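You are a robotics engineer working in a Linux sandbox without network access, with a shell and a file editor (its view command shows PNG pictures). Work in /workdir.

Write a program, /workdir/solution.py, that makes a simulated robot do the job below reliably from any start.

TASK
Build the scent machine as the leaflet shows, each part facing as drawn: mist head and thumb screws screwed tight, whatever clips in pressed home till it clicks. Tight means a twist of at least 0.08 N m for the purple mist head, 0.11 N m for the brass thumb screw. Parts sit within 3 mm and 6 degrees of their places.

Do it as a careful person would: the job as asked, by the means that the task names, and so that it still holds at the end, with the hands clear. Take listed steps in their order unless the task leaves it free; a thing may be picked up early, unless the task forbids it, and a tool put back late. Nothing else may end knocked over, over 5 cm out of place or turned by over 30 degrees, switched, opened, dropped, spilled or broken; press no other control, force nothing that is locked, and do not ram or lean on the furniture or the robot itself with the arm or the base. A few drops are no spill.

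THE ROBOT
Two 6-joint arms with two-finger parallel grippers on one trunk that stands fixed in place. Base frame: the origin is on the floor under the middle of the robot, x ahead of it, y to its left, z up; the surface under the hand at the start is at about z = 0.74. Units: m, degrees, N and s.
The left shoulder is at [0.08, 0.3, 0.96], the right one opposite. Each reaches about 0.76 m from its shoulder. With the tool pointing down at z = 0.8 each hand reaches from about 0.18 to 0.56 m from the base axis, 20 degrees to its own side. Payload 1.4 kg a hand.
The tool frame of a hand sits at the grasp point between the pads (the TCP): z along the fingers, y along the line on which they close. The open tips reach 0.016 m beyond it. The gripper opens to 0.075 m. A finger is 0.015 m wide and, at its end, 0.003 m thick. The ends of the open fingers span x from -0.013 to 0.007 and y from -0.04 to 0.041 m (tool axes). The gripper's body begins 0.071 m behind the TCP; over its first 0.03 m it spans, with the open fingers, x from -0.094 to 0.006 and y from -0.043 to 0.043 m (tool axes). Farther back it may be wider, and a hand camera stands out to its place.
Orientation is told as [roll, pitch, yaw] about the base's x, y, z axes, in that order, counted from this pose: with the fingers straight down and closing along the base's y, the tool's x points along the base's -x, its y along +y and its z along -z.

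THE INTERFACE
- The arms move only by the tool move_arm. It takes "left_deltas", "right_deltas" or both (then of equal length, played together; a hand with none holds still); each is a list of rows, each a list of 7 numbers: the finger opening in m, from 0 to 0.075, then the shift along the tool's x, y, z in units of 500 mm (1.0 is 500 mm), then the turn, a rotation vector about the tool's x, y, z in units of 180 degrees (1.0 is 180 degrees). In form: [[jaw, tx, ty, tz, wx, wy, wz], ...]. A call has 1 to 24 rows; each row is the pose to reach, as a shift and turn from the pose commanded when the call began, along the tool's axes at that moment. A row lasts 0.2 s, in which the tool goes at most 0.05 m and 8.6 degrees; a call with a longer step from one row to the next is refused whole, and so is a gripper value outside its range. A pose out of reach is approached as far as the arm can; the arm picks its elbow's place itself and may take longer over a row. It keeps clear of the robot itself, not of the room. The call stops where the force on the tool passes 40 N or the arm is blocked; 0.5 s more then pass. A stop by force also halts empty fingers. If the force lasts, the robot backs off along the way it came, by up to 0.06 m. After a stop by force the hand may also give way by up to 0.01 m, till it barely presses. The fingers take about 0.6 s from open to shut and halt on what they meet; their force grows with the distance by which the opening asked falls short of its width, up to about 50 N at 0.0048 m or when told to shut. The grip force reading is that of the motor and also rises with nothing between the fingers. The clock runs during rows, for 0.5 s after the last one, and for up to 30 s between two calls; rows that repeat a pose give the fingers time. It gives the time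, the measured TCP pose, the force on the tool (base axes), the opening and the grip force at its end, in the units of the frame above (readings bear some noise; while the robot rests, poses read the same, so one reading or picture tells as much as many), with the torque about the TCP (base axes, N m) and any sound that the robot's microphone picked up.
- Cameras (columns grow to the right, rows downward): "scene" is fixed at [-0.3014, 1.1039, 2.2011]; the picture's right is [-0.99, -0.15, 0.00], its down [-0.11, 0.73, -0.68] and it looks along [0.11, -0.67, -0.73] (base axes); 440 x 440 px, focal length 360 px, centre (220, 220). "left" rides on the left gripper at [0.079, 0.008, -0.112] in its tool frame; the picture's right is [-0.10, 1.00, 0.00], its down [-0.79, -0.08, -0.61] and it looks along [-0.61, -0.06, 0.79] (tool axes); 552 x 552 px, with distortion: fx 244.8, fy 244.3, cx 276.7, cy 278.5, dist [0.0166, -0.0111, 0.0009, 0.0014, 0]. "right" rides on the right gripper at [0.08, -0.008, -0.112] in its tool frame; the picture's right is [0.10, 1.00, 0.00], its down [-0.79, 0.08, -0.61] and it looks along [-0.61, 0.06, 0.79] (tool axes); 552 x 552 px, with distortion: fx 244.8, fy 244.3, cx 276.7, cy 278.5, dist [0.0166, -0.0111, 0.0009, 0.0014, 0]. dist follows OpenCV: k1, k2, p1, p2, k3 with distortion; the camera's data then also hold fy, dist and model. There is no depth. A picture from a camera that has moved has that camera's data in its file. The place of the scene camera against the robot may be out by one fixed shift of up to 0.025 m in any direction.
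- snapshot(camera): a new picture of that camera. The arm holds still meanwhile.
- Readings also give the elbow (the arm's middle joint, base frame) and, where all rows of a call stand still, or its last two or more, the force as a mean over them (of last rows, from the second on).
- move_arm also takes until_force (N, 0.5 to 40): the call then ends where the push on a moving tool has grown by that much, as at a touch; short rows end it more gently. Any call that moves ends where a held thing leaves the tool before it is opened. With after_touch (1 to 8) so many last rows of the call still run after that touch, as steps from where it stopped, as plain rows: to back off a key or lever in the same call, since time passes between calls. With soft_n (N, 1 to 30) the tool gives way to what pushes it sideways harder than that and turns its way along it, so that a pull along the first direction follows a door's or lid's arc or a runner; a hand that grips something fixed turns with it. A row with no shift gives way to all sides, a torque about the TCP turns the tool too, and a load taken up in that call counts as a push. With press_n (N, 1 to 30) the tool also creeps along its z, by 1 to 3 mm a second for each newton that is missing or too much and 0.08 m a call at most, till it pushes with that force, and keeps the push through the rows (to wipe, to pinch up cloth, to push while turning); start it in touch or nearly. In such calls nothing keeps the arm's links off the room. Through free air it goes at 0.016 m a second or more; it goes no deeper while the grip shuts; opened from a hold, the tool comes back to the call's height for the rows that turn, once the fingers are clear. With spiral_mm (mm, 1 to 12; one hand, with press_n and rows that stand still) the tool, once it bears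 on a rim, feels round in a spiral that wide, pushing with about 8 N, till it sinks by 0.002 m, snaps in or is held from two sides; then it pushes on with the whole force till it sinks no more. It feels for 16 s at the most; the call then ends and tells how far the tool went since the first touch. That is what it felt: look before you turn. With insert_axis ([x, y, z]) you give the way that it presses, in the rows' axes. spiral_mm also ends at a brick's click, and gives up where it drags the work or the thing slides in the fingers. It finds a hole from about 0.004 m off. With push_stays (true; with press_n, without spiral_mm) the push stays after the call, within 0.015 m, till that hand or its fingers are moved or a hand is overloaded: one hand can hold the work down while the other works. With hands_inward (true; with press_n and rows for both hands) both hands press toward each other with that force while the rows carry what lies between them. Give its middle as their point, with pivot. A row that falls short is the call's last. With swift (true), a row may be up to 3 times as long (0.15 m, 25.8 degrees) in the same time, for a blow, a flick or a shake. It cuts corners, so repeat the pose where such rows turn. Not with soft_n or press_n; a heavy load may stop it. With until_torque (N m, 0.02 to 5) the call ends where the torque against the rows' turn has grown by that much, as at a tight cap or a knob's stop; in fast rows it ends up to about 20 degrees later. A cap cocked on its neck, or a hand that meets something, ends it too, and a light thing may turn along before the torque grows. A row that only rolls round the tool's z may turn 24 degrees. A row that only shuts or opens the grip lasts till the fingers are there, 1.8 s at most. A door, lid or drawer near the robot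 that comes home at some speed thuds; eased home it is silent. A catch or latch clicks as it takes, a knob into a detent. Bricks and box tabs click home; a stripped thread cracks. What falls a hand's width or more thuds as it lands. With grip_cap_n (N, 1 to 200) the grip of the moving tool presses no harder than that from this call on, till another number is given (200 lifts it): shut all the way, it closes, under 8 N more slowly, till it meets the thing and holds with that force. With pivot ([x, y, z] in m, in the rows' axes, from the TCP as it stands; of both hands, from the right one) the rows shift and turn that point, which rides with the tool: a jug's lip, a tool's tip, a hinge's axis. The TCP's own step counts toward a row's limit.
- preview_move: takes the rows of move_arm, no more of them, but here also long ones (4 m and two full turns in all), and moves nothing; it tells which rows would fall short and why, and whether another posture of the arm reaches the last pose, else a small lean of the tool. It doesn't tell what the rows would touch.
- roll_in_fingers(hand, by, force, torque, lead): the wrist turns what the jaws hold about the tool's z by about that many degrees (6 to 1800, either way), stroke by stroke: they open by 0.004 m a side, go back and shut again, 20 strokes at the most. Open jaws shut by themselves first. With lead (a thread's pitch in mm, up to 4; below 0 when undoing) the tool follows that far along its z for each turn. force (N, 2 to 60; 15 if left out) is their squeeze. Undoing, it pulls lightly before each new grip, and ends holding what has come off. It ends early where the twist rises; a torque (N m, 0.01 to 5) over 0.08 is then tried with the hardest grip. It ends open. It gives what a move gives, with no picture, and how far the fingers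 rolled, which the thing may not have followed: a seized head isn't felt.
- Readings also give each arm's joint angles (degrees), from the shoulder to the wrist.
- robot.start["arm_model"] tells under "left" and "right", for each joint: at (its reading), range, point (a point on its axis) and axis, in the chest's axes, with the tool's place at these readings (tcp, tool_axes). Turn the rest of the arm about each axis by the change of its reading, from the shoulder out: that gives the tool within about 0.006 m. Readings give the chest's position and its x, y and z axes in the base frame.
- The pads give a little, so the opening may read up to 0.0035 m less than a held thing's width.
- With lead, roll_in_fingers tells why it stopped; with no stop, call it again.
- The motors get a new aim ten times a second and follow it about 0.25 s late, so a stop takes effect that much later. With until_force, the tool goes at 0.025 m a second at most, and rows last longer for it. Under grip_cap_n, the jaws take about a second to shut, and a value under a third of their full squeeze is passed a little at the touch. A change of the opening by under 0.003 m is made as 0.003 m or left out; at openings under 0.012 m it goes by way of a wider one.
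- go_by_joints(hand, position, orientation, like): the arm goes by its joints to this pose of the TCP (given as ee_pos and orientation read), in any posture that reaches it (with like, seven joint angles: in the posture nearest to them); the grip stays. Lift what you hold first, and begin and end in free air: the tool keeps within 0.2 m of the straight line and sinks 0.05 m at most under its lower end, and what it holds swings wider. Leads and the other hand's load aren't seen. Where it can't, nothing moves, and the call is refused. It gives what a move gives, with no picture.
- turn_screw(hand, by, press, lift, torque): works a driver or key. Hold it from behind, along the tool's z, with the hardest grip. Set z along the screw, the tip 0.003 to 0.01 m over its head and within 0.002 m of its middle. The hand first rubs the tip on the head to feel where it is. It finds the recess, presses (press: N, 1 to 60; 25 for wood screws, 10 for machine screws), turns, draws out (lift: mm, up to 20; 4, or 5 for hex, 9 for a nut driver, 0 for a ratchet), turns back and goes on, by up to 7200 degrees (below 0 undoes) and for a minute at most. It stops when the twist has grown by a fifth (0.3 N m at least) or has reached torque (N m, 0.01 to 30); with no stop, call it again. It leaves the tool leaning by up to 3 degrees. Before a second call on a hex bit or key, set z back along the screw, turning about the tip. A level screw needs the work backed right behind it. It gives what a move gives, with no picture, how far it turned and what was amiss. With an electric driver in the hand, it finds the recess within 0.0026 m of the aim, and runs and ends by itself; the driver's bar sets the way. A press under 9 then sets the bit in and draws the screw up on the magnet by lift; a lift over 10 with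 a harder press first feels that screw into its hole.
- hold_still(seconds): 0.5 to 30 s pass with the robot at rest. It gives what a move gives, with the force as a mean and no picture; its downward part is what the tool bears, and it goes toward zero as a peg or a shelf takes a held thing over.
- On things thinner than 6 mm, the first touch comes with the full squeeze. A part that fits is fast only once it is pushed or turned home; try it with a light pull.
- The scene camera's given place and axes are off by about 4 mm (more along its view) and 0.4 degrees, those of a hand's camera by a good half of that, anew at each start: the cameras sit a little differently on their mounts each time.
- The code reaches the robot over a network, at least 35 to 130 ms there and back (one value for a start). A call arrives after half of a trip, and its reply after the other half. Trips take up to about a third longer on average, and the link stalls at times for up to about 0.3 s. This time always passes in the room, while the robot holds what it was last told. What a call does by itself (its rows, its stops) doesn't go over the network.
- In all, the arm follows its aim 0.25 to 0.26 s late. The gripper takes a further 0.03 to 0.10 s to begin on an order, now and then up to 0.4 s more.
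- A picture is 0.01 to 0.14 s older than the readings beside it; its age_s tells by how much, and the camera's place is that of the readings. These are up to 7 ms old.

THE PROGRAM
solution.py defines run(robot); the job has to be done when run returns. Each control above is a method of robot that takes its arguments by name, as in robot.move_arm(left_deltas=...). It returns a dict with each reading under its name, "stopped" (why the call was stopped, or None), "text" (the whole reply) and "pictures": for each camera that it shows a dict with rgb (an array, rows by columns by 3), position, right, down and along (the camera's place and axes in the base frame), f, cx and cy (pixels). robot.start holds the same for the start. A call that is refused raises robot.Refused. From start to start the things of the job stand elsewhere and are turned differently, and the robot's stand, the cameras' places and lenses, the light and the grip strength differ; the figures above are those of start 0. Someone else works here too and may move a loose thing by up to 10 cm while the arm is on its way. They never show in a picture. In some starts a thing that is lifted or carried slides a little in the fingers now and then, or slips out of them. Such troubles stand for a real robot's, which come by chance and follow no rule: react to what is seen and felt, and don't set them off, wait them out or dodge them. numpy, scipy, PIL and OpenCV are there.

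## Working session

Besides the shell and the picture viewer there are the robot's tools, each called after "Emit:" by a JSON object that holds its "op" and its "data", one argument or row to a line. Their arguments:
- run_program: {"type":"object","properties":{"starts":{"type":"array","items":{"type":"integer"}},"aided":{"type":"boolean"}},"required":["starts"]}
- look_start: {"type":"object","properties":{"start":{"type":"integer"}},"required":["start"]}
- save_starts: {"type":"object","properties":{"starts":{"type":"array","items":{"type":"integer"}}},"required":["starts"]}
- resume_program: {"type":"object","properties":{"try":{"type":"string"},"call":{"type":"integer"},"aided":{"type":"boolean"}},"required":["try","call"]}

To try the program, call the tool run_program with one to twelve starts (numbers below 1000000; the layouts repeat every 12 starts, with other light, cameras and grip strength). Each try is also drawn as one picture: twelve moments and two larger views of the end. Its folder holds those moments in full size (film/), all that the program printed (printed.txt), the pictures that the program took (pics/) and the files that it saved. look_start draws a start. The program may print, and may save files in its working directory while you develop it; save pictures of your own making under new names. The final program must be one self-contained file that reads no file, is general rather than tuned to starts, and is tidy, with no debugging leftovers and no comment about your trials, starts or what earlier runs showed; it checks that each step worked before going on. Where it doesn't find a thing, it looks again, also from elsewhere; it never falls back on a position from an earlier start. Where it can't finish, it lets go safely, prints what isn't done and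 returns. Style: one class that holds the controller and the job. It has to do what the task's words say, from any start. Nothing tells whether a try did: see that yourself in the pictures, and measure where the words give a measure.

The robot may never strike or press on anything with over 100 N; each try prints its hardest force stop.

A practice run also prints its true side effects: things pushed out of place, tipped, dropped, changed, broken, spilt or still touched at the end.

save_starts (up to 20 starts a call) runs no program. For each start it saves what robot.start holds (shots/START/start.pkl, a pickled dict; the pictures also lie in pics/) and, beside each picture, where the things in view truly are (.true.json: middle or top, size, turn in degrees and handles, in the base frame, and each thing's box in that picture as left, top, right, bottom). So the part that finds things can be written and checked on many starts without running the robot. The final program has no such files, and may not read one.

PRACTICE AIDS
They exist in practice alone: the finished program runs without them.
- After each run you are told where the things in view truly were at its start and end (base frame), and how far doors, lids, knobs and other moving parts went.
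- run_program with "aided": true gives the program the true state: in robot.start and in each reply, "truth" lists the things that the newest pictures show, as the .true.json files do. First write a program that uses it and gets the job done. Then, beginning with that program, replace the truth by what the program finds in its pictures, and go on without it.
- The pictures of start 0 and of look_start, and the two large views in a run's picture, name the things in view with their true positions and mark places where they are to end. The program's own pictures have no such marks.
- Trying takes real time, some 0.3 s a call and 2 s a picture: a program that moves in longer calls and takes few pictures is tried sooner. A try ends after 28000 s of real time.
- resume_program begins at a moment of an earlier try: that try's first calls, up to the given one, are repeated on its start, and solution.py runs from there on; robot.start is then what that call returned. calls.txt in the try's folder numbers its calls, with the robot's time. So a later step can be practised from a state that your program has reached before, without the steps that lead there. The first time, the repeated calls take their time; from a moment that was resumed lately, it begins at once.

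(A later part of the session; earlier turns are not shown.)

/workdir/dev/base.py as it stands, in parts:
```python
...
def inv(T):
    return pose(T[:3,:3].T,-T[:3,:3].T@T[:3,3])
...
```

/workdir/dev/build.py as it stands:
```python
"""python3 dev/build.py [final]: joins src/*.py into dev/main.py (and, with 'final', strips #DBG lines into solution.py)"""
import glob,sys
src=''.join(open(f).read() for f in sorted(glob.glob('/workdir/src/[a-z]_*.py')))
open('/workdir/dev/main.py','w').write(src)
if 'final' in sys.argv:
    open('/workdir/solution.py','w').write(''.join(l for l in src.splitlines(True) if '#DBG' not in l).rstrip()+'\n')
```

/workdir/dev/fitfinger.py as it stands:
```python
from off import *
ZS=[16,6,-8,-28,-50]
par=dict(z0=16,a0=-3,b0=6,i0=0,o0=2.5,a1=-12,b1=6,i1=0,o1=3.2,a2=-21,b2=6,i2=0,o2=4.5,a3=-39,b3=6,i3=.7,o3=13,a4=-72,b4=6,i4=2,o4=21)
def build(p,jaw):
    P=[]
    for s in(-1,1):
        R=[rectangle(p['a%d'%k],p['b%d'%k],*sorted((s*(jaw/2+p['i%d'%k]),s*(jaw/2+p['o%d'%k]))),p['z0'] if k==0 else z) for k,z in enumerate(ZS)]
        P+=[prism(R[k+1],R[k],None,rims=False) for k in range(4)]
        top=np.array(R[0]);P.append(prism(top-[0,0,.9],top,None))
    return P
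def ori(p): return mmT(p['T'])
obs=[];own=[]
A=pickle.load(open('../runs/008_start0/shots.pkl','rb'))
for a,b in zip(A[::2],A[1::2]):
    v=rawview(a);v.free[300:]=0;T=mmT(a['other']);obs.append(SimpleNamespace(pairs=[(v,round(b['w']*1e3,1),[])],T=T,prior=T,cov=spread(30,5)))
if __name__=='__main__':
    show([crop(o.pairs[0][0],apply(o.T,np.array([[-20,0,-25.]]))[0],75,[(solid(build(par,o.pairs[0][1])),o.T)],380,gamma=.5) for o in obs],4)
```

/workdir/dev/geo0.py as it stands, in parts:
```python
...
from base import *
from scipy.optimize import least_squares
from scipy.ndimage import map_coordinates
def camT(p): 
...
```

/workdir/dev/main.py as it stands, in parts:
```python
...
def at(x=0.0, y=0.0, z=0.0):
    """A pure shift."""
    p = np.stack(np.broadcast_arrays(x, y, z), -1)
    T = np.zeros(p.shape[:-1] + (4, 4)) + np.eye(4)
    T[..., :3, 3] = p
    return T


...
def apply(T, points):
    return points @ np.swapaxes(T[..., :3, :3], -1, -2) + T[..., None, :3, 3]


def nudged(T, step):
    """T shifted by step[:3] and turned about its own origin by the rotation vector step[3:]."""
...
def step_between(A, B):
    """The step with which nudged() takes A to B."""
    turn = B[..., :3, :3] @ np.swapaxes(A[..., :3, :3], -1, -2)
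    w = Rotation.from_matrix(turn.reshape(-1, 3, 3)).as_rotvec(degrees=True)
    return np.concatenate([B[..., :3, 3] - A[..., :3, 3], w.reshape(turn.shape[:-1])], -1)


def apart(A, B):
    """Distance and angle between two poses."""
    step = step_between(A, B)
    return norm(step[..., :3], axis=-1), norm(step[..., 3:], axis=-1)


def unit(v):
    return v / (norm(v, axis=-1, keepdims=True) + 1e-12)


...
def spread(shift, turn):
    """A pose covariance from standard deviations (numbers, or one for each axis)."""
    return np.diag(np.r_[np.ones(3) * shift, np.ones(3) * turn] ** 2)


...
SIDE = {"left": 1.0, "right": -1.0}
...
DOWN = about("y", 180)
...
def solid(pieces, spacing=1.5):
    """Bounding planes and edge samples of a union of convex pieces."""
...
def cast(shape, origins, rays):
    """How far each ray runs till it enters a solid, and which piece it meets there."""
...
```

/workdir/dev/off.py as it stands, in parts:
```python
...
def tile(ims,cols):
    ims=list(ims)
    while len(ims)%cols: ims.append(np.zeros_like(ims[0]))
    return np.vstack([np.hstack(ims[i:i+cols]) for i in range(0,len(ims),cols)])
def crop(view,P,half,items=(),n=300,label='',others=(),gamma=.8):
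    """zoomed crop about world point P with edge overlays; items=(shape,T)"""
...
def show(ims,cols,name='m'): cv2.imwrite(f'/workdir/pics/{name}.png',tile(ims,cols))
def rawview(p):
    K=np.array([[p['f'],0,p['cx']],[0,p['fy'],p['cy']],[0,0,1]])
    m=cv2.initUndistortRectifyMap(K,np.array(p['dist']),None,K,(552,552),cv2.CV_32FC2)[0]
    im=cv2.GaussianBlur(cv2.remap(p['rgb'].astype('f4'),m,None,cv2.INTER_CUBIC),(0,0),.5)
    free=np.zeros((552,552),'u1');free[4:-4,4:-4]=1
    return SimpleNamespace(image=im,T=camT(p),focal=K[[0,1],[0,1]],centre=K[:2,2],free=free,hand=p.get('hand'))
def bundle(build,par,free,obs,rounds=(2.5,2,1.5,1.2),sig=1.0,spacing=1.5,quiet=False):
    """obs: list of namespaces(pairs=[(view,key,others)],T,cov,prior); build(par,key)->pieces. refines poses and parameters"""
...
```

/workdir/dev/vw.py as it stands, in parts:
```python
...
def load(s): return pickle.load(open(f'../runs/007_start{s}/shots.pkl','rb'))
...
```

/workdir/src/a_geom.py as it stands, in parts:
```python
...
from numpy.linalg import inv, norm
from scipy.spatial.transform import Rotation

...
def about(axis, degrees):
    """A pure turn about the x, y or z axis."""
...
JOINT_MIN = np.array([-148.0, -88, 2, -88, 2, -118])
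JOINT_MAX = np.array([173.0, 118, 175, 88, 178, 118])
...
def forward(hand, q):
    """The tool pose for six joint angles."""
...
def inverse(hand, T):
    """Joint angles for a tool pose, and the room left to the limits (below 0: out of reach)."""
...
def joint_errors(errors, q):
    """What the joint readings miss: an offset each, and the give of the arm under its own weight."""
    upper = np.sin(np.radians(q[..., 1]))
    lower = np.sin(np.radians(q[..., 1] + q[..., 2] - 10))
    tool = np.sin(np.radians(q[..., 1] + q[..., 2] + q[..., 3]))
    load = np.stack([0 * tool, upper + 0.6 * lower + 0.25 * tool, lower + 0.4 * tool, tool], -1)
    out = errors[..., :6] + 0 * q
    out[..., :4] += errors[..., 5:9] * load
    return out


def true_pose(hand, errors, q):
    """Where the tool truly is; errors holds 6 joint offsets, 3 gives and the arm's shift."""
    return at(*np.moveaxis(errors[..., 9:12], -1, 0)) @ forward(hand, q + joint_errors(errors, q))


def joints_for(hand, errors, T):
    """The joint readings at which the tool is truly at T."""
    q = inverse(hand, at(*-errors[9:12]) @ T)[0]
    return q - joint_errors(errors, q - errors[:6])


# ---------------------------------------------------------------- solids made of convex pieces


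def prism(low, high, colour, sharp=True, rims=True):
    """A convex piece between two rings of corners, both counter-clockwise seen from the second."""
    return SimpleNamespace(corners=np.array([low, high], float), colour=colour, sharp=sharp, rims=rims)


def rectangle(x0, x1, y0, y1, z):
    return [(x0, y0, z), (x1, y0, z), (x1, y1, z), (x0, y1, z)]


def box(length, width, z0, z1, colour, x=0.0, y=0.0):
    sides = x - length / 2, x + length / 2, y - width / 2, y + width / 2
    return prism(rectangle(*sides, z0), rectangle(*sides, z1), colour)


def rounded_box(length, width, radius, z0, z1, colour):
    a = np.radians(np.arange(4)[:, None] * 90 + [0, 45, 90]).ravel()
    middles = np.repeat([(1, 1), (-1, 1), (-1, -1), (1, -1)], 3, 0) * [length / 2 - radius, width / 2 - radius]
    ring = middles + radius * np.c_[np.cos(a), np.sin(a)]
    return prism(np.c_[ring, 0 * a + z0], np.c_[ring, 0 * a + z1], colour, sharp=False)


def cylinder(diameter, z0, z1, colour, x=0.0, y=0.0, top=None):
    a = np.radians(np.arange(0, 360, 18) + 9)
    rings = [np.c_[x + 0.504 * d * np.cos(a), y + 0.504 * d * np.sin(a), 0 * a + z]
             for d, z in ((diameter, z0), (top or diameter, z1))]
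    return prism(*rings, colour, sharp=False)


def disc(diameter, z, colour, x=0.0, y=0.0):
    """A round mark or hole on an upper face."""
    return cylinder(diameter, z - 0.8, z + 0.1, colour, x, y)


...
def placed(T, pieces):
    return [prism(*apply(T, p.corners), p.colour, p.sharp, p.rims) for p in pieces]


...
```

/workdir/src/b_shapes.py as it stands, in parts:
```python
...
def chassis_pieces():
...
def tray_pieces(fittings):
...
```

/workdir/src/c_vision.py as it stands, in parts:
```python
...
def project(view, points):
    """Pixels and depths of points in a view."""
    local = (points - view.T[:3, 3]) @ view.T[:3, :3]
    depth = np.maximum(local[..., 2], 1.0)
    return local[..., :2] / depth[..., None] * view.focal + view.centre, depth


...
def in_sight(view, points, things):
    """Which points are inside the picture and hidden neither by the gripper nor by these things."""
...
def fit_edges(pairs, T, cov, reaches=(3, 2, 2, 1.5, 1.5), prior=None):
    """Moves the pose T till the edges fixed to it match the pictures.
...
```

View /workdir/pics/m.png

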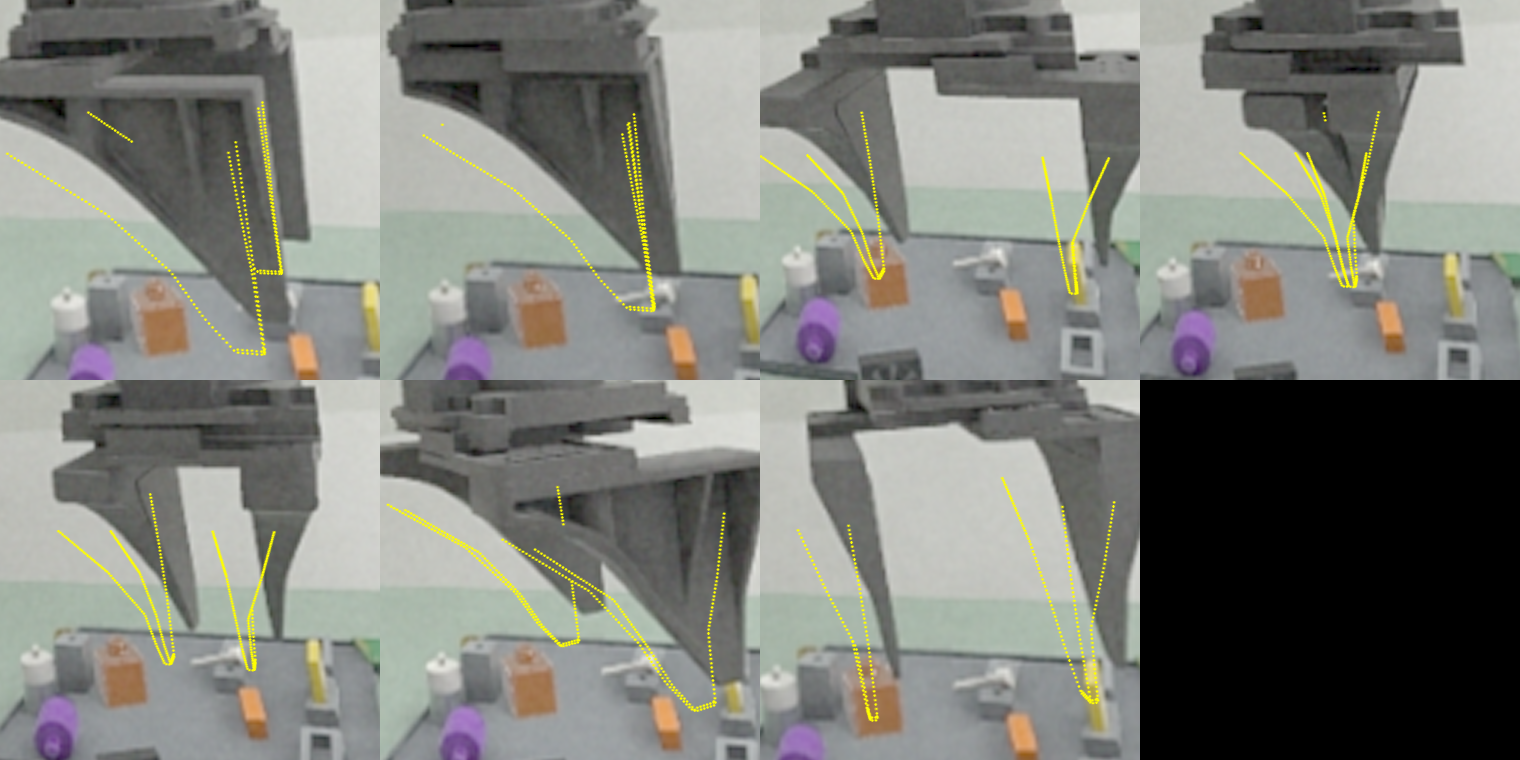

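```bash
cd /workdir/dev; cat > fitfinger2.py <<'EOF'
from fitfinger import *
rng=np.random.default_rng(0)
def outline_only(view,shape,T,others,_v=main.visible_edges):
    i,o=_v(view,shape,T,others);X=apply(T,shape.points[i]+unit(shape.normals[i].sum(1))*1.0);eye=apply(inv(T),view.T[None,:3,3])[0]
    free=~np.isfinite(cast(shape,eye,unit(apply(inv(T),X)-eye))[0]);k=o&free
    return i[k],o[k]
main.visible_edges=outline_only
import off;off.visible_edges=outline_only
def align(o,sig,n):
    v,j,_=o.pairs[0];S=solid(build(par,j));best=None
    for k in range(n):
        T=nudged(o.T,rng.normal(size=6)*sig*(k>0));r=fit_edges([(v,S,np.eye(4),[])],T,o.cov,(8,6,4,3,2,2,1.5),o.prior)
        if best is None or r.support>best.support:best=r
    o.T=best.T;return best.support
for o in obs:
    o.T=nudged(o.T,np.r_[-o.pairs[0][0].T[:3,0]*11*1+o.pairs[0][0].T[:3,1]*15,0,0,0]);print('%.2f'%align(o,[4,4,4,2,2,2],25),step_between(o.prior,o.T))
MOUNT={}
for s in list(range(12))+[12,25,38,111,1000,5005,77777,123456]:
    S=pickle.load(open(f'../shots/{s}/start.pkl','rb'))
    for h in SIDE:
        T=at(*(np.array(S[h+'_ee_pos'])*1e3-[0,0,740]));T[:3,:3]=Rotation.from_euler('xyz',S[h+'_orientation'],degrees=True).as_matrix()@DOWN[:3,:3]
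        v=rawview(S['pictures'][h]);MOUNT.setdefault(h,[]).append(inv(T)@v.T);v.free[335:]=0
        own.append(SimpleNamespace(pairs=[(v,75.0,[])],h=h))
for h in SIDE:
    M=at(*np.mean([m[:3,3] for m in MOUNT[h]],0));M[:3,:3]=Rotation.from_matrix([m[:3,:3] for m in MOUNT[h]]).mean().as_matrix();MOUNT[h]=M;print(h,M[:3,3],Rotation.from_matrix(M[:3,:3]).as_rotvec(degrees=True))
for o in own:
    o.pairs[0][0].T=MOUNT[o.h];o.T=o.prior=np.eye(4);o.cov=spread(1.5,.25);align(o,[1,1,1,0,0,0],3)
free=[k for k in par if k not in('i0',)]
for it in range(3):
    bundle(build,par,free,obs+own,rounds=(4,3,2,1.5) if it<2 else (2,1.5,1.5))
    for o in obs+own:align(o,np.array([1,1,1,.1,.1,.1]),2)
E=np.array([step_between(np.eye(4),o.T) for o in own]);print(E[::2].mean(0),E[1::2].mean(0),E.std(0))
show([crop(o.pairs[0][0],apply(o.T,np.array([[-20,0,-25.]]))[0],75,[(solid(build(par,o.pairs[0][1])),o.T)],380,gamma=.5) for o in obs+own[:1]],4)
EOF
time python3 fitfinger2.py
```

```text
0.78 [-16.1   41.88  22.65  -3.06  -2.39  -2.12]
0.83 [-14.59  28.52  14.83  -1.7   -4.23   3.8 ]
0.80 [-12.31  -3.94   4.66   1.26  -1.01   0.19]
0.81 [-10.31  -9.49   6.49  -1.64  -3.59  -2.23]
0.83 [-12.76   4.01  11.37  -1.96  -1.    -0.77]
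0.72 [-11.59 -12.45   1.07   6.34  -2.82   0.18]
0.89 [-11.5    5.7   13.18  -6.83  -2.88  -1.29]
left [  79.37    7.79 -112.33] [-28.44 -31.35  91.78]
right [  79.53   -7.9  -110.95] [-30.56 -27.72  81.11]
z0=16.39(0.18) a0=-4.47(0.24) b0=6.08(0.20) o0=2.72(0.06) a1=-14.86(0.38) b1=6.21(0.26) i1=0.10(0.07) o1=4.58(0.15) a2=-26.52(0.36) b2=5.23(0.23) i2=0.58(0.07) o2=7.73(0.11) a3=-43.86(0.46) b3=6.20(0.26) i3=1.89(0.11) o3=14.81(0.22) a4=-73.45(0.75) b4=6.08(0.33) i4=3.08(0.27) o4=24.11(0.33) | med res 0.10
z0=16.45(0.18) a0=-4.60(0.24) b0=5.94(0.20) o0=2.74(0.06) a1=-15.62(0.35) b1=5.63(0.25) i1=0.21(0.07) o1=4.95(0.15) a2=-27.82(0.33) b2=4.86(0.23) i2=0.85(0.07) o2=7.98(0.11) a3=-46.11(0.44) b3=5.28(0.26) i3=2.29(0.11) o3=15.77(0.23) a4=-76.90(0.76) b4=5.10(0.34) i4=3.39(0.28) o4=25.10(0.33) | med res 0.09
z0=16.41(0.18) a0=-4.67(0.24) b0=5.87(0.20) o0=2.74(0.06) a1=-15.86(0.36) b1=5.49(0.25) i1=0.25(0.07) o1=5.00(0.15) a2=-28.12(0.33) b2=4.71(0.23) i2=0.91(0.07) o2=8.05(0.11) a3=-46.64(0.45) b3=5.03(0.27) i3=2.39(0.11) o3=15.97(0.23) a4=-77.41(0.77) b4=4.74(0.34) i4=3.46(0.28) o4=25.41(0.33) | med res 0.09
[ 0.18 -0.37 -1.76 -0.05  0.03  0.05] [-0.26 -1.11 -0.52  0.15 -0.02  0.01] [1.96 1.35 2.23 0.15 0.09 0.08]
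real	0m9.881s
user	0m10.030s
sys	0m0.307s
```

View /workdir/pics/m.png

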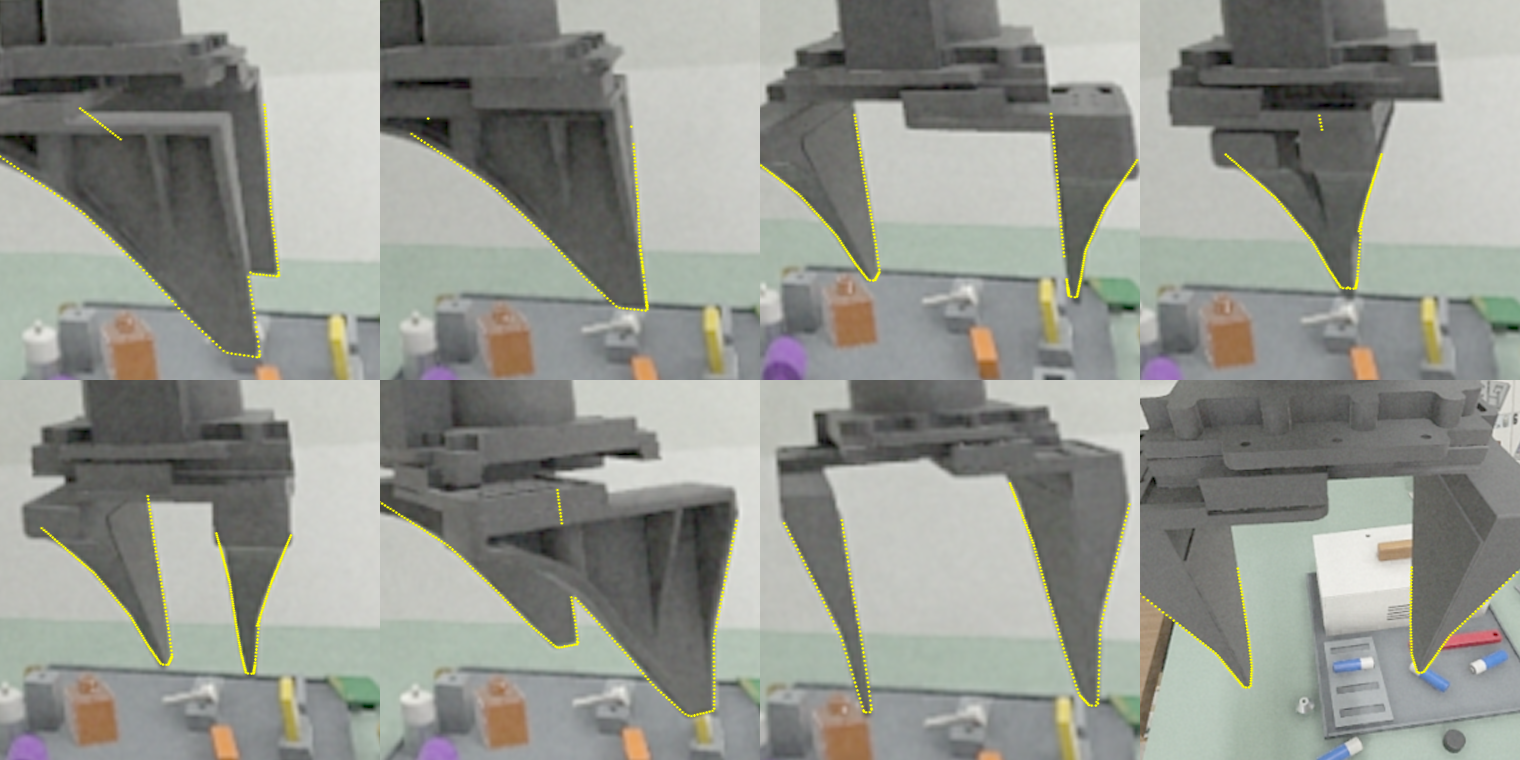

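```bash
cd /workdir/src && python3 - <<'EOF'
s=open('a_geom.py').read()
a=s.index('def true_pose');b=s.index('# ---------------------------------------------------------------- solids')
s=s[:a]+'''def true_pose(hand, errors, q):
    """Where the tool truly is. errors: 6 joint offsets, 3 gives, the arm's shift, the fingers' nudge."""
    return at(*errors[9:12]) @ forward(hand, q + joint_errors(errors, q)) @ nudged(np.eye(4), errors[12:])


def joints_for(hand, errors, T):
    """The joint readings at which the tool is truly at T, and the room left to the limits."""
    q, room = inverse(hand, at(*-errors[9:12]) @ T @ inv(nudged(np.eye(4), errors[12:])))
    q = q - joint_errors(errors, q - errors[:6])
    return q, np.minimum(room, np.minimum(q - JOINT_MIN, JOINT_MAX - q).min(-1))


'''+s[b:]
s=s.replace('out = errors[..., :6] + 0 * q\n    out[..., :4] += errors[..., 5:9] * load\n    return out','out = errors[:6] + 0 * q\n    out[..., 1:4] += errors[6:9] * load\n    return out').replace('np.stack([0 * tool, upper','np.stack([upper')
s=s.replace("from scipy.spatial.transform","from scipy.optimize import least_squares\nfrom scipy.spatial.transform")
open('a_geom.py','w').write(s)
EOF
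cat >> b_shapes.py <<'EOF'
def cover_pieces():
    pieces = [box(224, 129, 0, 77, "white"), box(60, 14, 77, 97, None, 0, -6)]
    return pieces + [disc(d, 77, None, x, y) for d, x, y in ((6, -32, 48), (6, 98, -48), (8, 47, -47), (14, 70, 25))]


UPRIGHT = about("x", 90)  # stands flat pieces on edge, their upper faces toward -y
SHAPES = {
    "parts tray": solid(tray_pieces(False), 3),
    "fittings tray": solid(tray_pieces(True), 3),
    "chassis": solid(chassis_pieces(), 2),
    "cover": solid(cover_pieces(), 2),
    "cell": solid(placed(about("y", 90), [cylinder(14.5, -25, 11, "blue"), cylinder(14.5, 11, 24.5, "white")])),
    "strap": solid([box(16, 120, -5, 5, "red")] + [cylinder(7, -5.1, 5.1, None, 0, y) for y in (-53.5, 53.5)]),
    "card": solid(placed(UPRIGHT, [box(50, 38, -1.2, 1.2, "green"), box(44, 7, -1.3, 1.3, "gold", 0, -15),
                                   box(16, 12, 1.2, 9, "black", -10, 2), box(10, 10, 1.2, 6, "black", 12, 6)])),
    "filter": solid([box(40, 8, -20, 20, "yellow"), box(33, 8.2, -16.5, 16.5, "white")]),
    "fan": solid(placed(UPRIGHT, [box(40, 40, -6, 6, "black"), cylinder(13, -6.1, 6.1, "white")])),
    "bottle": solid([rounded_box(36, 36, 2.5, -23, 11, "brown"), cylinder(18, 11, 23, "brown")]),
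    "pump": solid([cylinder(27, -25, 2, "grey"), cylinder(27, 2, 18, "white"), cylinder(6, 18, 25, "white")]),
    "tube": solid([cylinder(6, -23.5, 13.5, "white"), cylinder(14, 13.5, 23.5, "white")]),
    "bridge": solid([box(50, 14, -7, 7, "orange")]),
    "mist head": solid([cylinder(30, -24, 12, "purple"), cylinder(10, 12, 24, "purple")]),
    "screw": solid([cylinder(5, -12, 0, "brass"), cylinder(20, 0, 12, "brass")]),
    "wheel": solid([cylinder(22, -7, 7, "black")]),
    "nozzle": solid([cylinder(22, -9.5, 1, None), cylinder(22, 1, 9.5, "silver", top=9), disc(5, 9.5, "black")]),
}

# Sections through a finger, from the tip back: z, the span in x, and the span in y beyond half the opening.
FINGER = [(16, -4.5, 6.1, 0, 2.7), (5.6, -15.7, 5.7, 0.25, 5), (-8.4, -27.9, 4.9, 0.9, 8),
          (-28.4, -46.4, 5.2, 2.4, 16), (-50.4, -77.2, 4.9, 3.5, 25.4), (-58, -98, 5, 3.5, 28), (-72, -98, 5, 0, 28)]


def finger_pieces(jaw, sections=len(FINGER)):
    pieces = []
    for s in (-1, 1):
        rings = np.array([rectangle(x0, x1, *sorted((s * (jaw / 2 + y0), s * (jaw / 2 + y1))), z)
                          for z, x0, x1, y0, y1 in FINGER[:sections]])
        pieces += [prism(rings[0] - [0, 0, 0.9], rings[0], None)]
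        pieces += [prism(back, front, None, rims=False) for front, back in zip(rings, rings[1:])]
    return pieces


HAND_BODY = [box(104, 96, -104, -62, None, -44), cylinder(70, -205, -104, None, -44),
             box(34, 44, -140, -98, None, 82), box(80, 30, -150, -122, None, 30)]


EOF
cat > d_search.py <<'EOF'
TABLE_COLOUR = np.array([112.0, 138.0, 117.0])
# For each colour, after white balance on the table: hue, its tolerance, the ranges of saturation and value.
COLOURS = {
    None: (0, 0, 2, 2, 0, 0),
    "table": (131, 30, 0.11, 0.3, 0.25, 0.85),
    "grey": (225, 180, -1, 0.18, 0.15, 0.72),
    "white": (50, 180, -1, 0.15, 0.5, 2),
    "silver": (50, 180, -1, 0.13, 0.4, 2),
    "black": (0, 180, -1, 0.35, -1, 0.22),
    "blue": (222, 18, 0.5, 2, 0.15, 2),
    "red": (356, 11, 0.5, 2, 0.2, 2),
    "green": (138, 22, 0.42, 2, 0.12, 2),
    "gold": (70, 35, 0.4, 2, 0.2, 2),
    "yellow": (53, 6, 0.55, 2, 0.35, 2),
    "brass": (43, 9, 0.55, 2, 0.2, 2),
    "orange": (21, 9, 0.72, 2, 0.42, 2),
    "brown": (20, 12, 0.35, 2, 0.2, 0.55),
    "purple": (275, 20, 0.4, 2, 0.15, 2),
}
COLOUR_INDEX = {name: k for k, name in enumerate(COLOURS)}
INNER, OUTER = 64, 48  # template points within and just around an outline


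@lru_cache
def colour_table():
    """How well each RGB value, cut to 6 bits a channel, fits each colour."""
    rgb = (np.indices((64, 64, 64)).reshape(3, -1, 1).transpose(1, 2, 0) + 0.5) / 64
    h, s, v = cv2.cvtColor(rgb.astype("f4"), cv2.COLOR_RGB2HSV)[:, 0].T

    def ramp(x):
        return np.clip(x + 0.5, 0, 1)

    return np.stack([ramp((wide - np.abs((h - hue + 180) % 360 - 180)) / (0.5 * wide + 1) + (wide == 180))
                     * ramp((s - s0) / (0.04 + 0.2 * abs(s0))) * ramp((s1 - s) / (0.04 + 0.2 * s1))
                     * ramp((v - v0) / (0.02 + 0.3 * abs(v0))) * ramp((v1 - v) / (0.02 + 0.3 * v1))
                     for hue, wide, s0, s1, v0, v1 in COLOURS.values()], 1).astype("f4")


def table_gain(rgb):
    """The channel gains that give the table its usual colour, or None where too little of it shows."""
    pixels = cv2.blur(rgb[:330], (5, 5))[::4, ::4].reshape(-1, 3) + 1.0
    tint = np.log(pixels[:, ::2] / pixels[:, 1:2]) - np.log(TABLE_COLOUR[::2] / TABLE_COLOUR[1])
    fits = (np.abs(tint.mean(1)) < 0.1) & (np.abs(tint).max(1) < 0.22) & (pixels[:, 1] > 70)
    if fits.sum() < 1200:
        return None
    fits &= norm(tint - np.median(tint[fits], 0), axis=1) < 0.07
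    return TABLE_COLOUR / np.median(pixels[fits], 0) if fits.sum() > 600 else None


def make_view(picture, gain, T):
    """An undistorted, white-balanced picture with the pose of its camera."""
    K = np.array([[picture["f"], 0, picture["cx"]], [0, picture["fy"], picture["cy"]], [0, 0, 1]])
    size = picture["rgb"].shape[:2]
    lens = cv2.initUndistortRectifyMap(K, np.array(picture["dist"]), None, K, size, cv2.CV_32FC2)[0]
    image = cv2.remap((picture["rgb"] * gain).astype("f4"), lens, None, cv2.INTER_CUBIC)
    image = cv2.GaussianBlur(image, (0, 0), 0.5)
    bits = np.clip(cv2.GaussianBlur(image, (0, 0), 0.5) / 4, 0, 63).astype("i4")
    free = np.zeros(size, "u1")
    free[6:int(0.625 * size[0]), 6:-6] = 1  # the gripper's body fills the rest
    return SimpleNamespace(image=image, codes=bits[..., 0] << 12 | bits[..., 1] << 6 | bits[..., 2], free=free,
                           T=T, focal=K[[0, 1], [0, 1]], centre=K[:2, 2])


def outline_mask(view, pieces, T, margin):
    """The pixels that some pieces cover, widened by a margin."""
    mask = np.zeros_like(view.free)
    for piece in pieces:
        pixels, depth = project(view, apply(T, piece.corners.reshape(-1, 3)))
        if depth.min() > 15:
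            cv2.fillConvexPoly(mask, cv2.convexHull(np.round(pixels).astype("i4")), 1)
    return cv2.dilate(mask, np.ones((2 * margin + 1,) * 2))


@lru_cache
def directions(count=160):
    """Unit vectors spread evenly over the sphere."""
    z, a = 1 - (2 * np.arange(count) + 1) / count, np.arange(count) * np.pi * (3 - 5 ** 0.5)
    return np.c_[np.sqrt(1 - z * z) * np.cos(a), np.sqrt(1 - z * z) * np.sin(a), z]


def templates(shape):
    """For each viewing direction: points within the solid's outline and just around it, with their colours."""
    if shape.templates is None:
        colours = np.array([COLOUR_INDEX[p.colour] for p in shape.pieces])
        pitch, points, labels = 0.7 + shape.radius / 45, [], []
        for d in directions():
            axes = np.linalg.svd(d[None])[2][1:]
            flat = shape.corners @ axes.T
            a, b = np.meshgrid(*(np.arange(lo - 3 * pitch, hi + 3 * pitch, pitch)
                                 for lo, hi in zip(flat.min(0), flat.max(0))))
            origins = np.c_[a.ravel(), b.ravel()] @ axes + d * shape.radius
            run, piece = cast(shape, origins, -d + 0 * origins)
            hit = np.isfinite(run)
            gap, (row, column) = distance_transform_edt(~hit.reshape(a.shape), return_indices=True)
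            nearest = (row * a.shape[1] + column).ravel()
            usable = colours[piece[nearest]] > 0
            usable |= ~usable.any()
            sets = np.flatnonzero(hit & usable), np.flatnonzero(~hit & (gap.ravel() < 2.9) & (usable | ~hit))
            k = np.concatenate([s[np.linspace(0, len(s) - 1, n).astype(int)] for s, n in zip(sets, (INNER, OUTER))])
            points.append(origins[k] - d * run[nearest[k], None])
            labels.append(colours[piece[nearest[k]]])
        shape.templates = np.array(points), np.array(labels)
    return shape.templates


def likeness(views, shape, T, others=None):
    """How well a solid at each pose explains the colours: 1 if they fill its outline and end there."""
    points, labels = templates(shape)
    total, weights = 0.0, 0.05
    for view in views:
        toward = np.einsum("nij,ni->nj", T[:, :3, :3], view.T[:3, 3] - T[:, :3, 3])
        k = (toward @ directions().T).argmax(1)
        world = apply(T, points[k])
        pixels = np.clip(project(view, world)[0] + 0.5, 0, len(view.free) - 1).astype(np.intp)
        flat = pixels[..., 1] * len(view.free) + pixels[..., 0]
        clear = view.free.take(flat)
        if others is not None:
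            clear = in_sight(view, world.reshape(-1, 3), others).reshape(flat.shape)
        fits = colour_table().take(view.codes.take(flat) * len(COLOURS) + labels[k]) * clear
        inner, outer = clear[:, :INNER].sum(1), clear[:, INNER:].sum(1)
        weight = inner / INNER * 200 / np.maximum(norm(toward, axis=1), 150)
        total += weight * (fits[:, :INNER].sum(1) / (inner + 2) - fits[:, INNER:].sum(1) / (outer + 2))
        weights += weight
    return total / weights


def climb(views, shape, T, sigma, rng, rounds=8, tries=40):
    """Improves each pose by random trials that narrow from round to round; gives poses and scores."""
    for scale in np.geomspace(1, 0.2, rounds):
        steps = rng.normal(size=(len(T), tries, 6)) * sigma * scale
        steps[:, 0] = 0
        scores = likeness(views, shape, nudged(T[:, None], steps).reshape(-1, 4, 4)).reshape(len(T), tries)
        best = np.take_along_axis(steps, np.argsort(-scores)[:, :4, None], 1)
        T = nudged(T, np.average(best, 1, [4, 2, 1, 1]))
    return T, likeness(views, shape, T)


def calibrate(errors, sightings, mounts):
    """Fits the arms' errors and the landmarks' places to all sightings of landmarks; gives the errors."""
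    marks = list({id(s.thing): s.thing for s in sightings}.values())
    usual = np.r_[[2.0] * 6, [0.5] * 3, 4, 4, 6, [0.8] * 3, [0.15] * 3]
    stacks = []
    for k, hand in enumerate(SIDE):
        own = [s for s in sightings if s.hand == hand]
        if own:
            stacks.append((k, hand, np.array([s.q for s in own]), np.array([mounts[hand] @ s.seen for s in own]),
                           [[m is s.thing for m in marks].index(True) for s in own],
                           np.array([np.linalg.cholesky(inv(s.cov)).T for s in own])))

    def places(x):
        return at(*x[36:].reshape(-1, 3).T[:2]) @ about("z", x[38::3])

    def misfit(x):
        parts = [x[:36] / np.tile(usual, 2)]
        for k, hand, q, seen, index, weight in stacks:
            off = step_between(places(x)[index], true_pose(hand, x[18 * k:18 * k + 18], q) @ seen)
            off = np.einsum("nij,nj->ni", weight, off)
            parts.append((off / (1 + (off ** 2).sum(1, keepdims=True) / robust) ** 0.25).ravel())
        return np.concatenate(parts)

    robust = 25.0
    start = [[m.T[0, 3], m.T[1, 3], np.degrees(np.arctan2(m.T[1, 0], m.T[0, 0]))] for m in marks]
    x = least_squares(misfit, np.r_[errors["left"], errors["right"], np.ravel(start)], max_nfev=20).x
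    for mark, T in zip(marks, places(x)):
        mark.T = T
    return {"left": x[:18], "right": x[18:36]}


EOF
sed -i 's/^from scipy.optimize import least_squares/from scipy.ndimage import distance_transform_edt\nfrom scipy.optimize import least_squares/' a_geom.py
cd ../dev; python3 build.py; cat ../runs/007_start0/solution.py | head -30; python3 - <<'EOF'
from off import *
t=time.time();colour_table();print(time.time()-t)
for n,s in SHAPES.items():
    t=time.time();templates(s);print(n,len(s.points),'%.2f'%(time.time()-t),end='; ')
for s in(0,2,3):
    A=pickle.load(open(f'../runs/007_start{s}/shots.pkl','rb'))
    for h in SIDE:
        G=[table_gain(p['rgb']) for p in A if p['hand']==h];g=np.array([x for x in G if x is not None]);print(s,h,len(G),len(g),g.mean(0),g.std(0),(g/g[:,1:2]).std(0))
EOF
```

```text
import sys; sys.path.insert(0,'/workdir/dev')
from base import *
def run(robot):
    b=Bot(robot);things={}
    def note(tr):
        for t in tr: things[(t['name'],tuple(t['centre']))]=t
    note(b.truth);log=open('log.txt','w')
    for h in SIDE:
        home=b.T(h);s=SIDE[h]
        for x,y,yaw in((.42,.25,0),(.45,.42,0),(.45,.3,60),(.45,.3,-60)):
            b.joints(h,pose(ori2R([0,-5,yaw]),[x,y*s,.97]));note(b.snap(h,('survey',))['truth'])
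        b.joints(h,home)
    for t in things.values(): print(t,file=log)
    cov=[t for t in things.values() if 'cover' in t['name']][0]['centre'];ch=[t for t in things.values() if 'chassis' in t['name']][0]['centre']
    for h in SIDE:
        home=b.T(h);done=set()
        for t in things.values():
            P=np.array(t['centre']);n=t['name']
            if (P[1]>ch[1])!=(h=='left') or any(k in n for k in('chassis','leaflet','board')) or (n in done and 'cell' in n):continue
            done.add(n)
            for az,el in ((180,70),(225,45),(135,45),(180,35),(265,60),(95,60)):
                for D in ((.24,.28) if 'cover' in n else (.15,.18,.22)):
                    T=views(h,P,az,el,D,off=-12,minz=0.803)
                    if T is None:continue
                    pts=np.array([(T@[x,y,z,1])[:3] for x,y,z in[(0,.04,.016),(0,-.04,.016),(-.094,.05,-.07),(-.094,-.05,-.07),(.1,0,-.11)]])
                    if any(((abs(pts[:,:2]-c[:2])<w).all(1)&(pts[:,2]<.86)).any() for c,w in((cov,[.09,.14]),(ch,[.14,.14]))):continue
                    U=b.T(h);U[2,3]+=.04;b.line(h,U);U=T.copy();U[2,3]+=.04;b.joints(h,U);b.line(h,T);b.snap(h,(n,P));break
        b.joints(h,home)
    for w in (0.075,0.03,0.0):
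      b.grip('right',w);b.grip('left',w)
0.06792116165161133
parts tray 2656 0.79; fittings tray 3022 0.84; chassis 5692 0.76; cover 1112 0.30; cell 820 0.10; strap 472 0.13; card 560 0.19; filter 416 0.18; fan 328 0.14; bottle 716 0.16; pump 920 0.14; tube 720 0.09; bridge 216 0.12; mist head 880 0.13; screw 440 0.09; wheel 300 0.08; nozzle 480 0.11; 0 left 32 32 [0.91 0.96 0.93] [0.09 0.09 0.09] [0.01 0.   0.01]
0 right 60 60 [0.89 0.95 0.87] [0.05 0.06 0.05] [0.01 0.   0.01]
2 left 25 25 [0.86 0.91 0.92] [0.05 0.05 0.06] [0.   0.   0.01]
2 right 58 58 [0.88 1.01 1.06] [0.06 0.06 0.07] [0.   0.   0.01]
3 left 19 19 [0.98 1.01 0.99] [0.06 0.06 0.06] [0.   0.   0.01]
3 right 63 63 [1.   1.05 1.01] [0.08 0.08 0.08] [0.01 0.   0.01]
```

```bash
cd /workdir/dev; cat > collect.py <<'EOF'
import sys;sys.path.insert(0,'/workdir/dev')
from main import *
import pickle
def orientation(T): return Rotation.from_matrix((T@DOWN)[:3,:3]).as_euler('xyz',degrees=True)
SURVEY=[(380,470,220,10,5,0),(470,380,200,75,5,0),(545,320,190,0,25,0),(390,290,235,0,0,0),(450,280,200,-75,10,0),(500,90,200,-15,22,0),(380,120,215,-25,0,0),(400,40,170,-80,-10,0)]
def spot(h,x,y,z,yaw,pitch,roll):
    s=SIDE[h];return at(x,s*y,z)@about('z',s*yaw)@about('y',-pitch)@DOWN
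def run(robot):
    shots=[];aim={}
    def park(h):
        T=spot(h,220,430,260,20,0,0);aim[h]=T
        return robot.go_by_joints(hand=h,position=list((T[:3,3]+[0,0,740])/1e3),orientation=list(orientation(T)))
    for h in SIDE:park(h)
    for h in SIDE:
        for sp in SURVEY:
            q0=inverse(h,aim[h])[0];q1=inverse(h,spot(h,*sp))[0];n=2
            while True:
                Ts=forward(h,np.linspace(q0,q1,n));d,a=apart(Ts[:-1],Ts[1:])
                if d.max()<40 and a.max()<7.5:break
                n+=1
            for i in range(1,n,24):
                st=step_between(np.eye(4),inv(aim[h])@Ts[i:i+24]);r=robot.move_arm(**{h+'_deltas':np.c_[np.full(len(st),.075),st[:,:3]/500,st[:,3:]/180].tolist()});aim[h]=Ts[i:i+24][-1]
                if r['stopped']:print(r['stopped'])
            s=robot.snapshot(camera=h);shots.append(dict(hand=h,reading={k:v for k,v in r.items() if k not in('pictures','truth')},picture=s['pictures'][h],truth=s.get('truth')))
        park(h)
    pickle.dump(shots,open('shots.pkl','wb'))
if __name__=='__main__':
    for sp in SURVEY:print(inverse('left',spot('left',*sp)))
    print(inverse('left',spot('left',220,430,260,20,0,0)))
EOF
python3 collect.py; printf 'import sys;sys.path.insert(0,"/workdir/dev")\nfrom collect import run\n' > ../solution.py
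```

```text
(array([-26.65014205,  25.09740008,  77.71654603,  72.39469577,
        88.56903427, -16.59027181]), np.float64(15.605304233527676))
(array([-14.54395922,  36.27858539,  65.0714943 ,  76.1797184 ,
        94.34854282,  60.36224154]), np.float64(11.820281597089377))
(array([-2.51910883, 35.08147989, 70.87137291, 49.06835864, 88.93566036,
       -2.28335066]), np.float64(38.9316413602568))
(array([ 1.53160779, 22.76920566, 78.2936149 , 78.93717943, 90.        ,
        1.53160779]), np.float64(9.062820566267973))
(array([  4.92973338,  26.72962821,  79.41870159,  70.41209503,
        80.60449139, -69.78753345]), np.float64(17.587904971403475))
(array([25.9958267 , 39.34237487, 60.94303047, 58.080885  , 94.09736217,
       10.21264219]), np.float64(29.919115001267116))
(array([28.89171719, 31.77852321, 69.51099006, 78.71048672, 90.        ,
        3.89171719]), np.float64(9.28951327591281))
(array([ 43.20484069,  58.55300131,  35.69782496,  93.78617636,
        95.96999366, -36.37538148]), np.float64(-5.7861763621997255))
(array([-35.76876933,  -5.10486416, 104.92216732,  80.18269684,
        90.        , -15.76876933]), np.float64(7.817303161041792))
```

```bash
cd /workdir/dev; sed -i 's/(400,40,170,-80,-10,0)/(420,110,170,-85,25,0)/' collect.py; python3 collect.py | sed -n 15,16p
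```

```text
(array([ 24.08147805,  24.08379984,  91.0023572 ,  52.14349855,
        68.32517201, -58.46400923]), np.float64(35.85650145171327))
```

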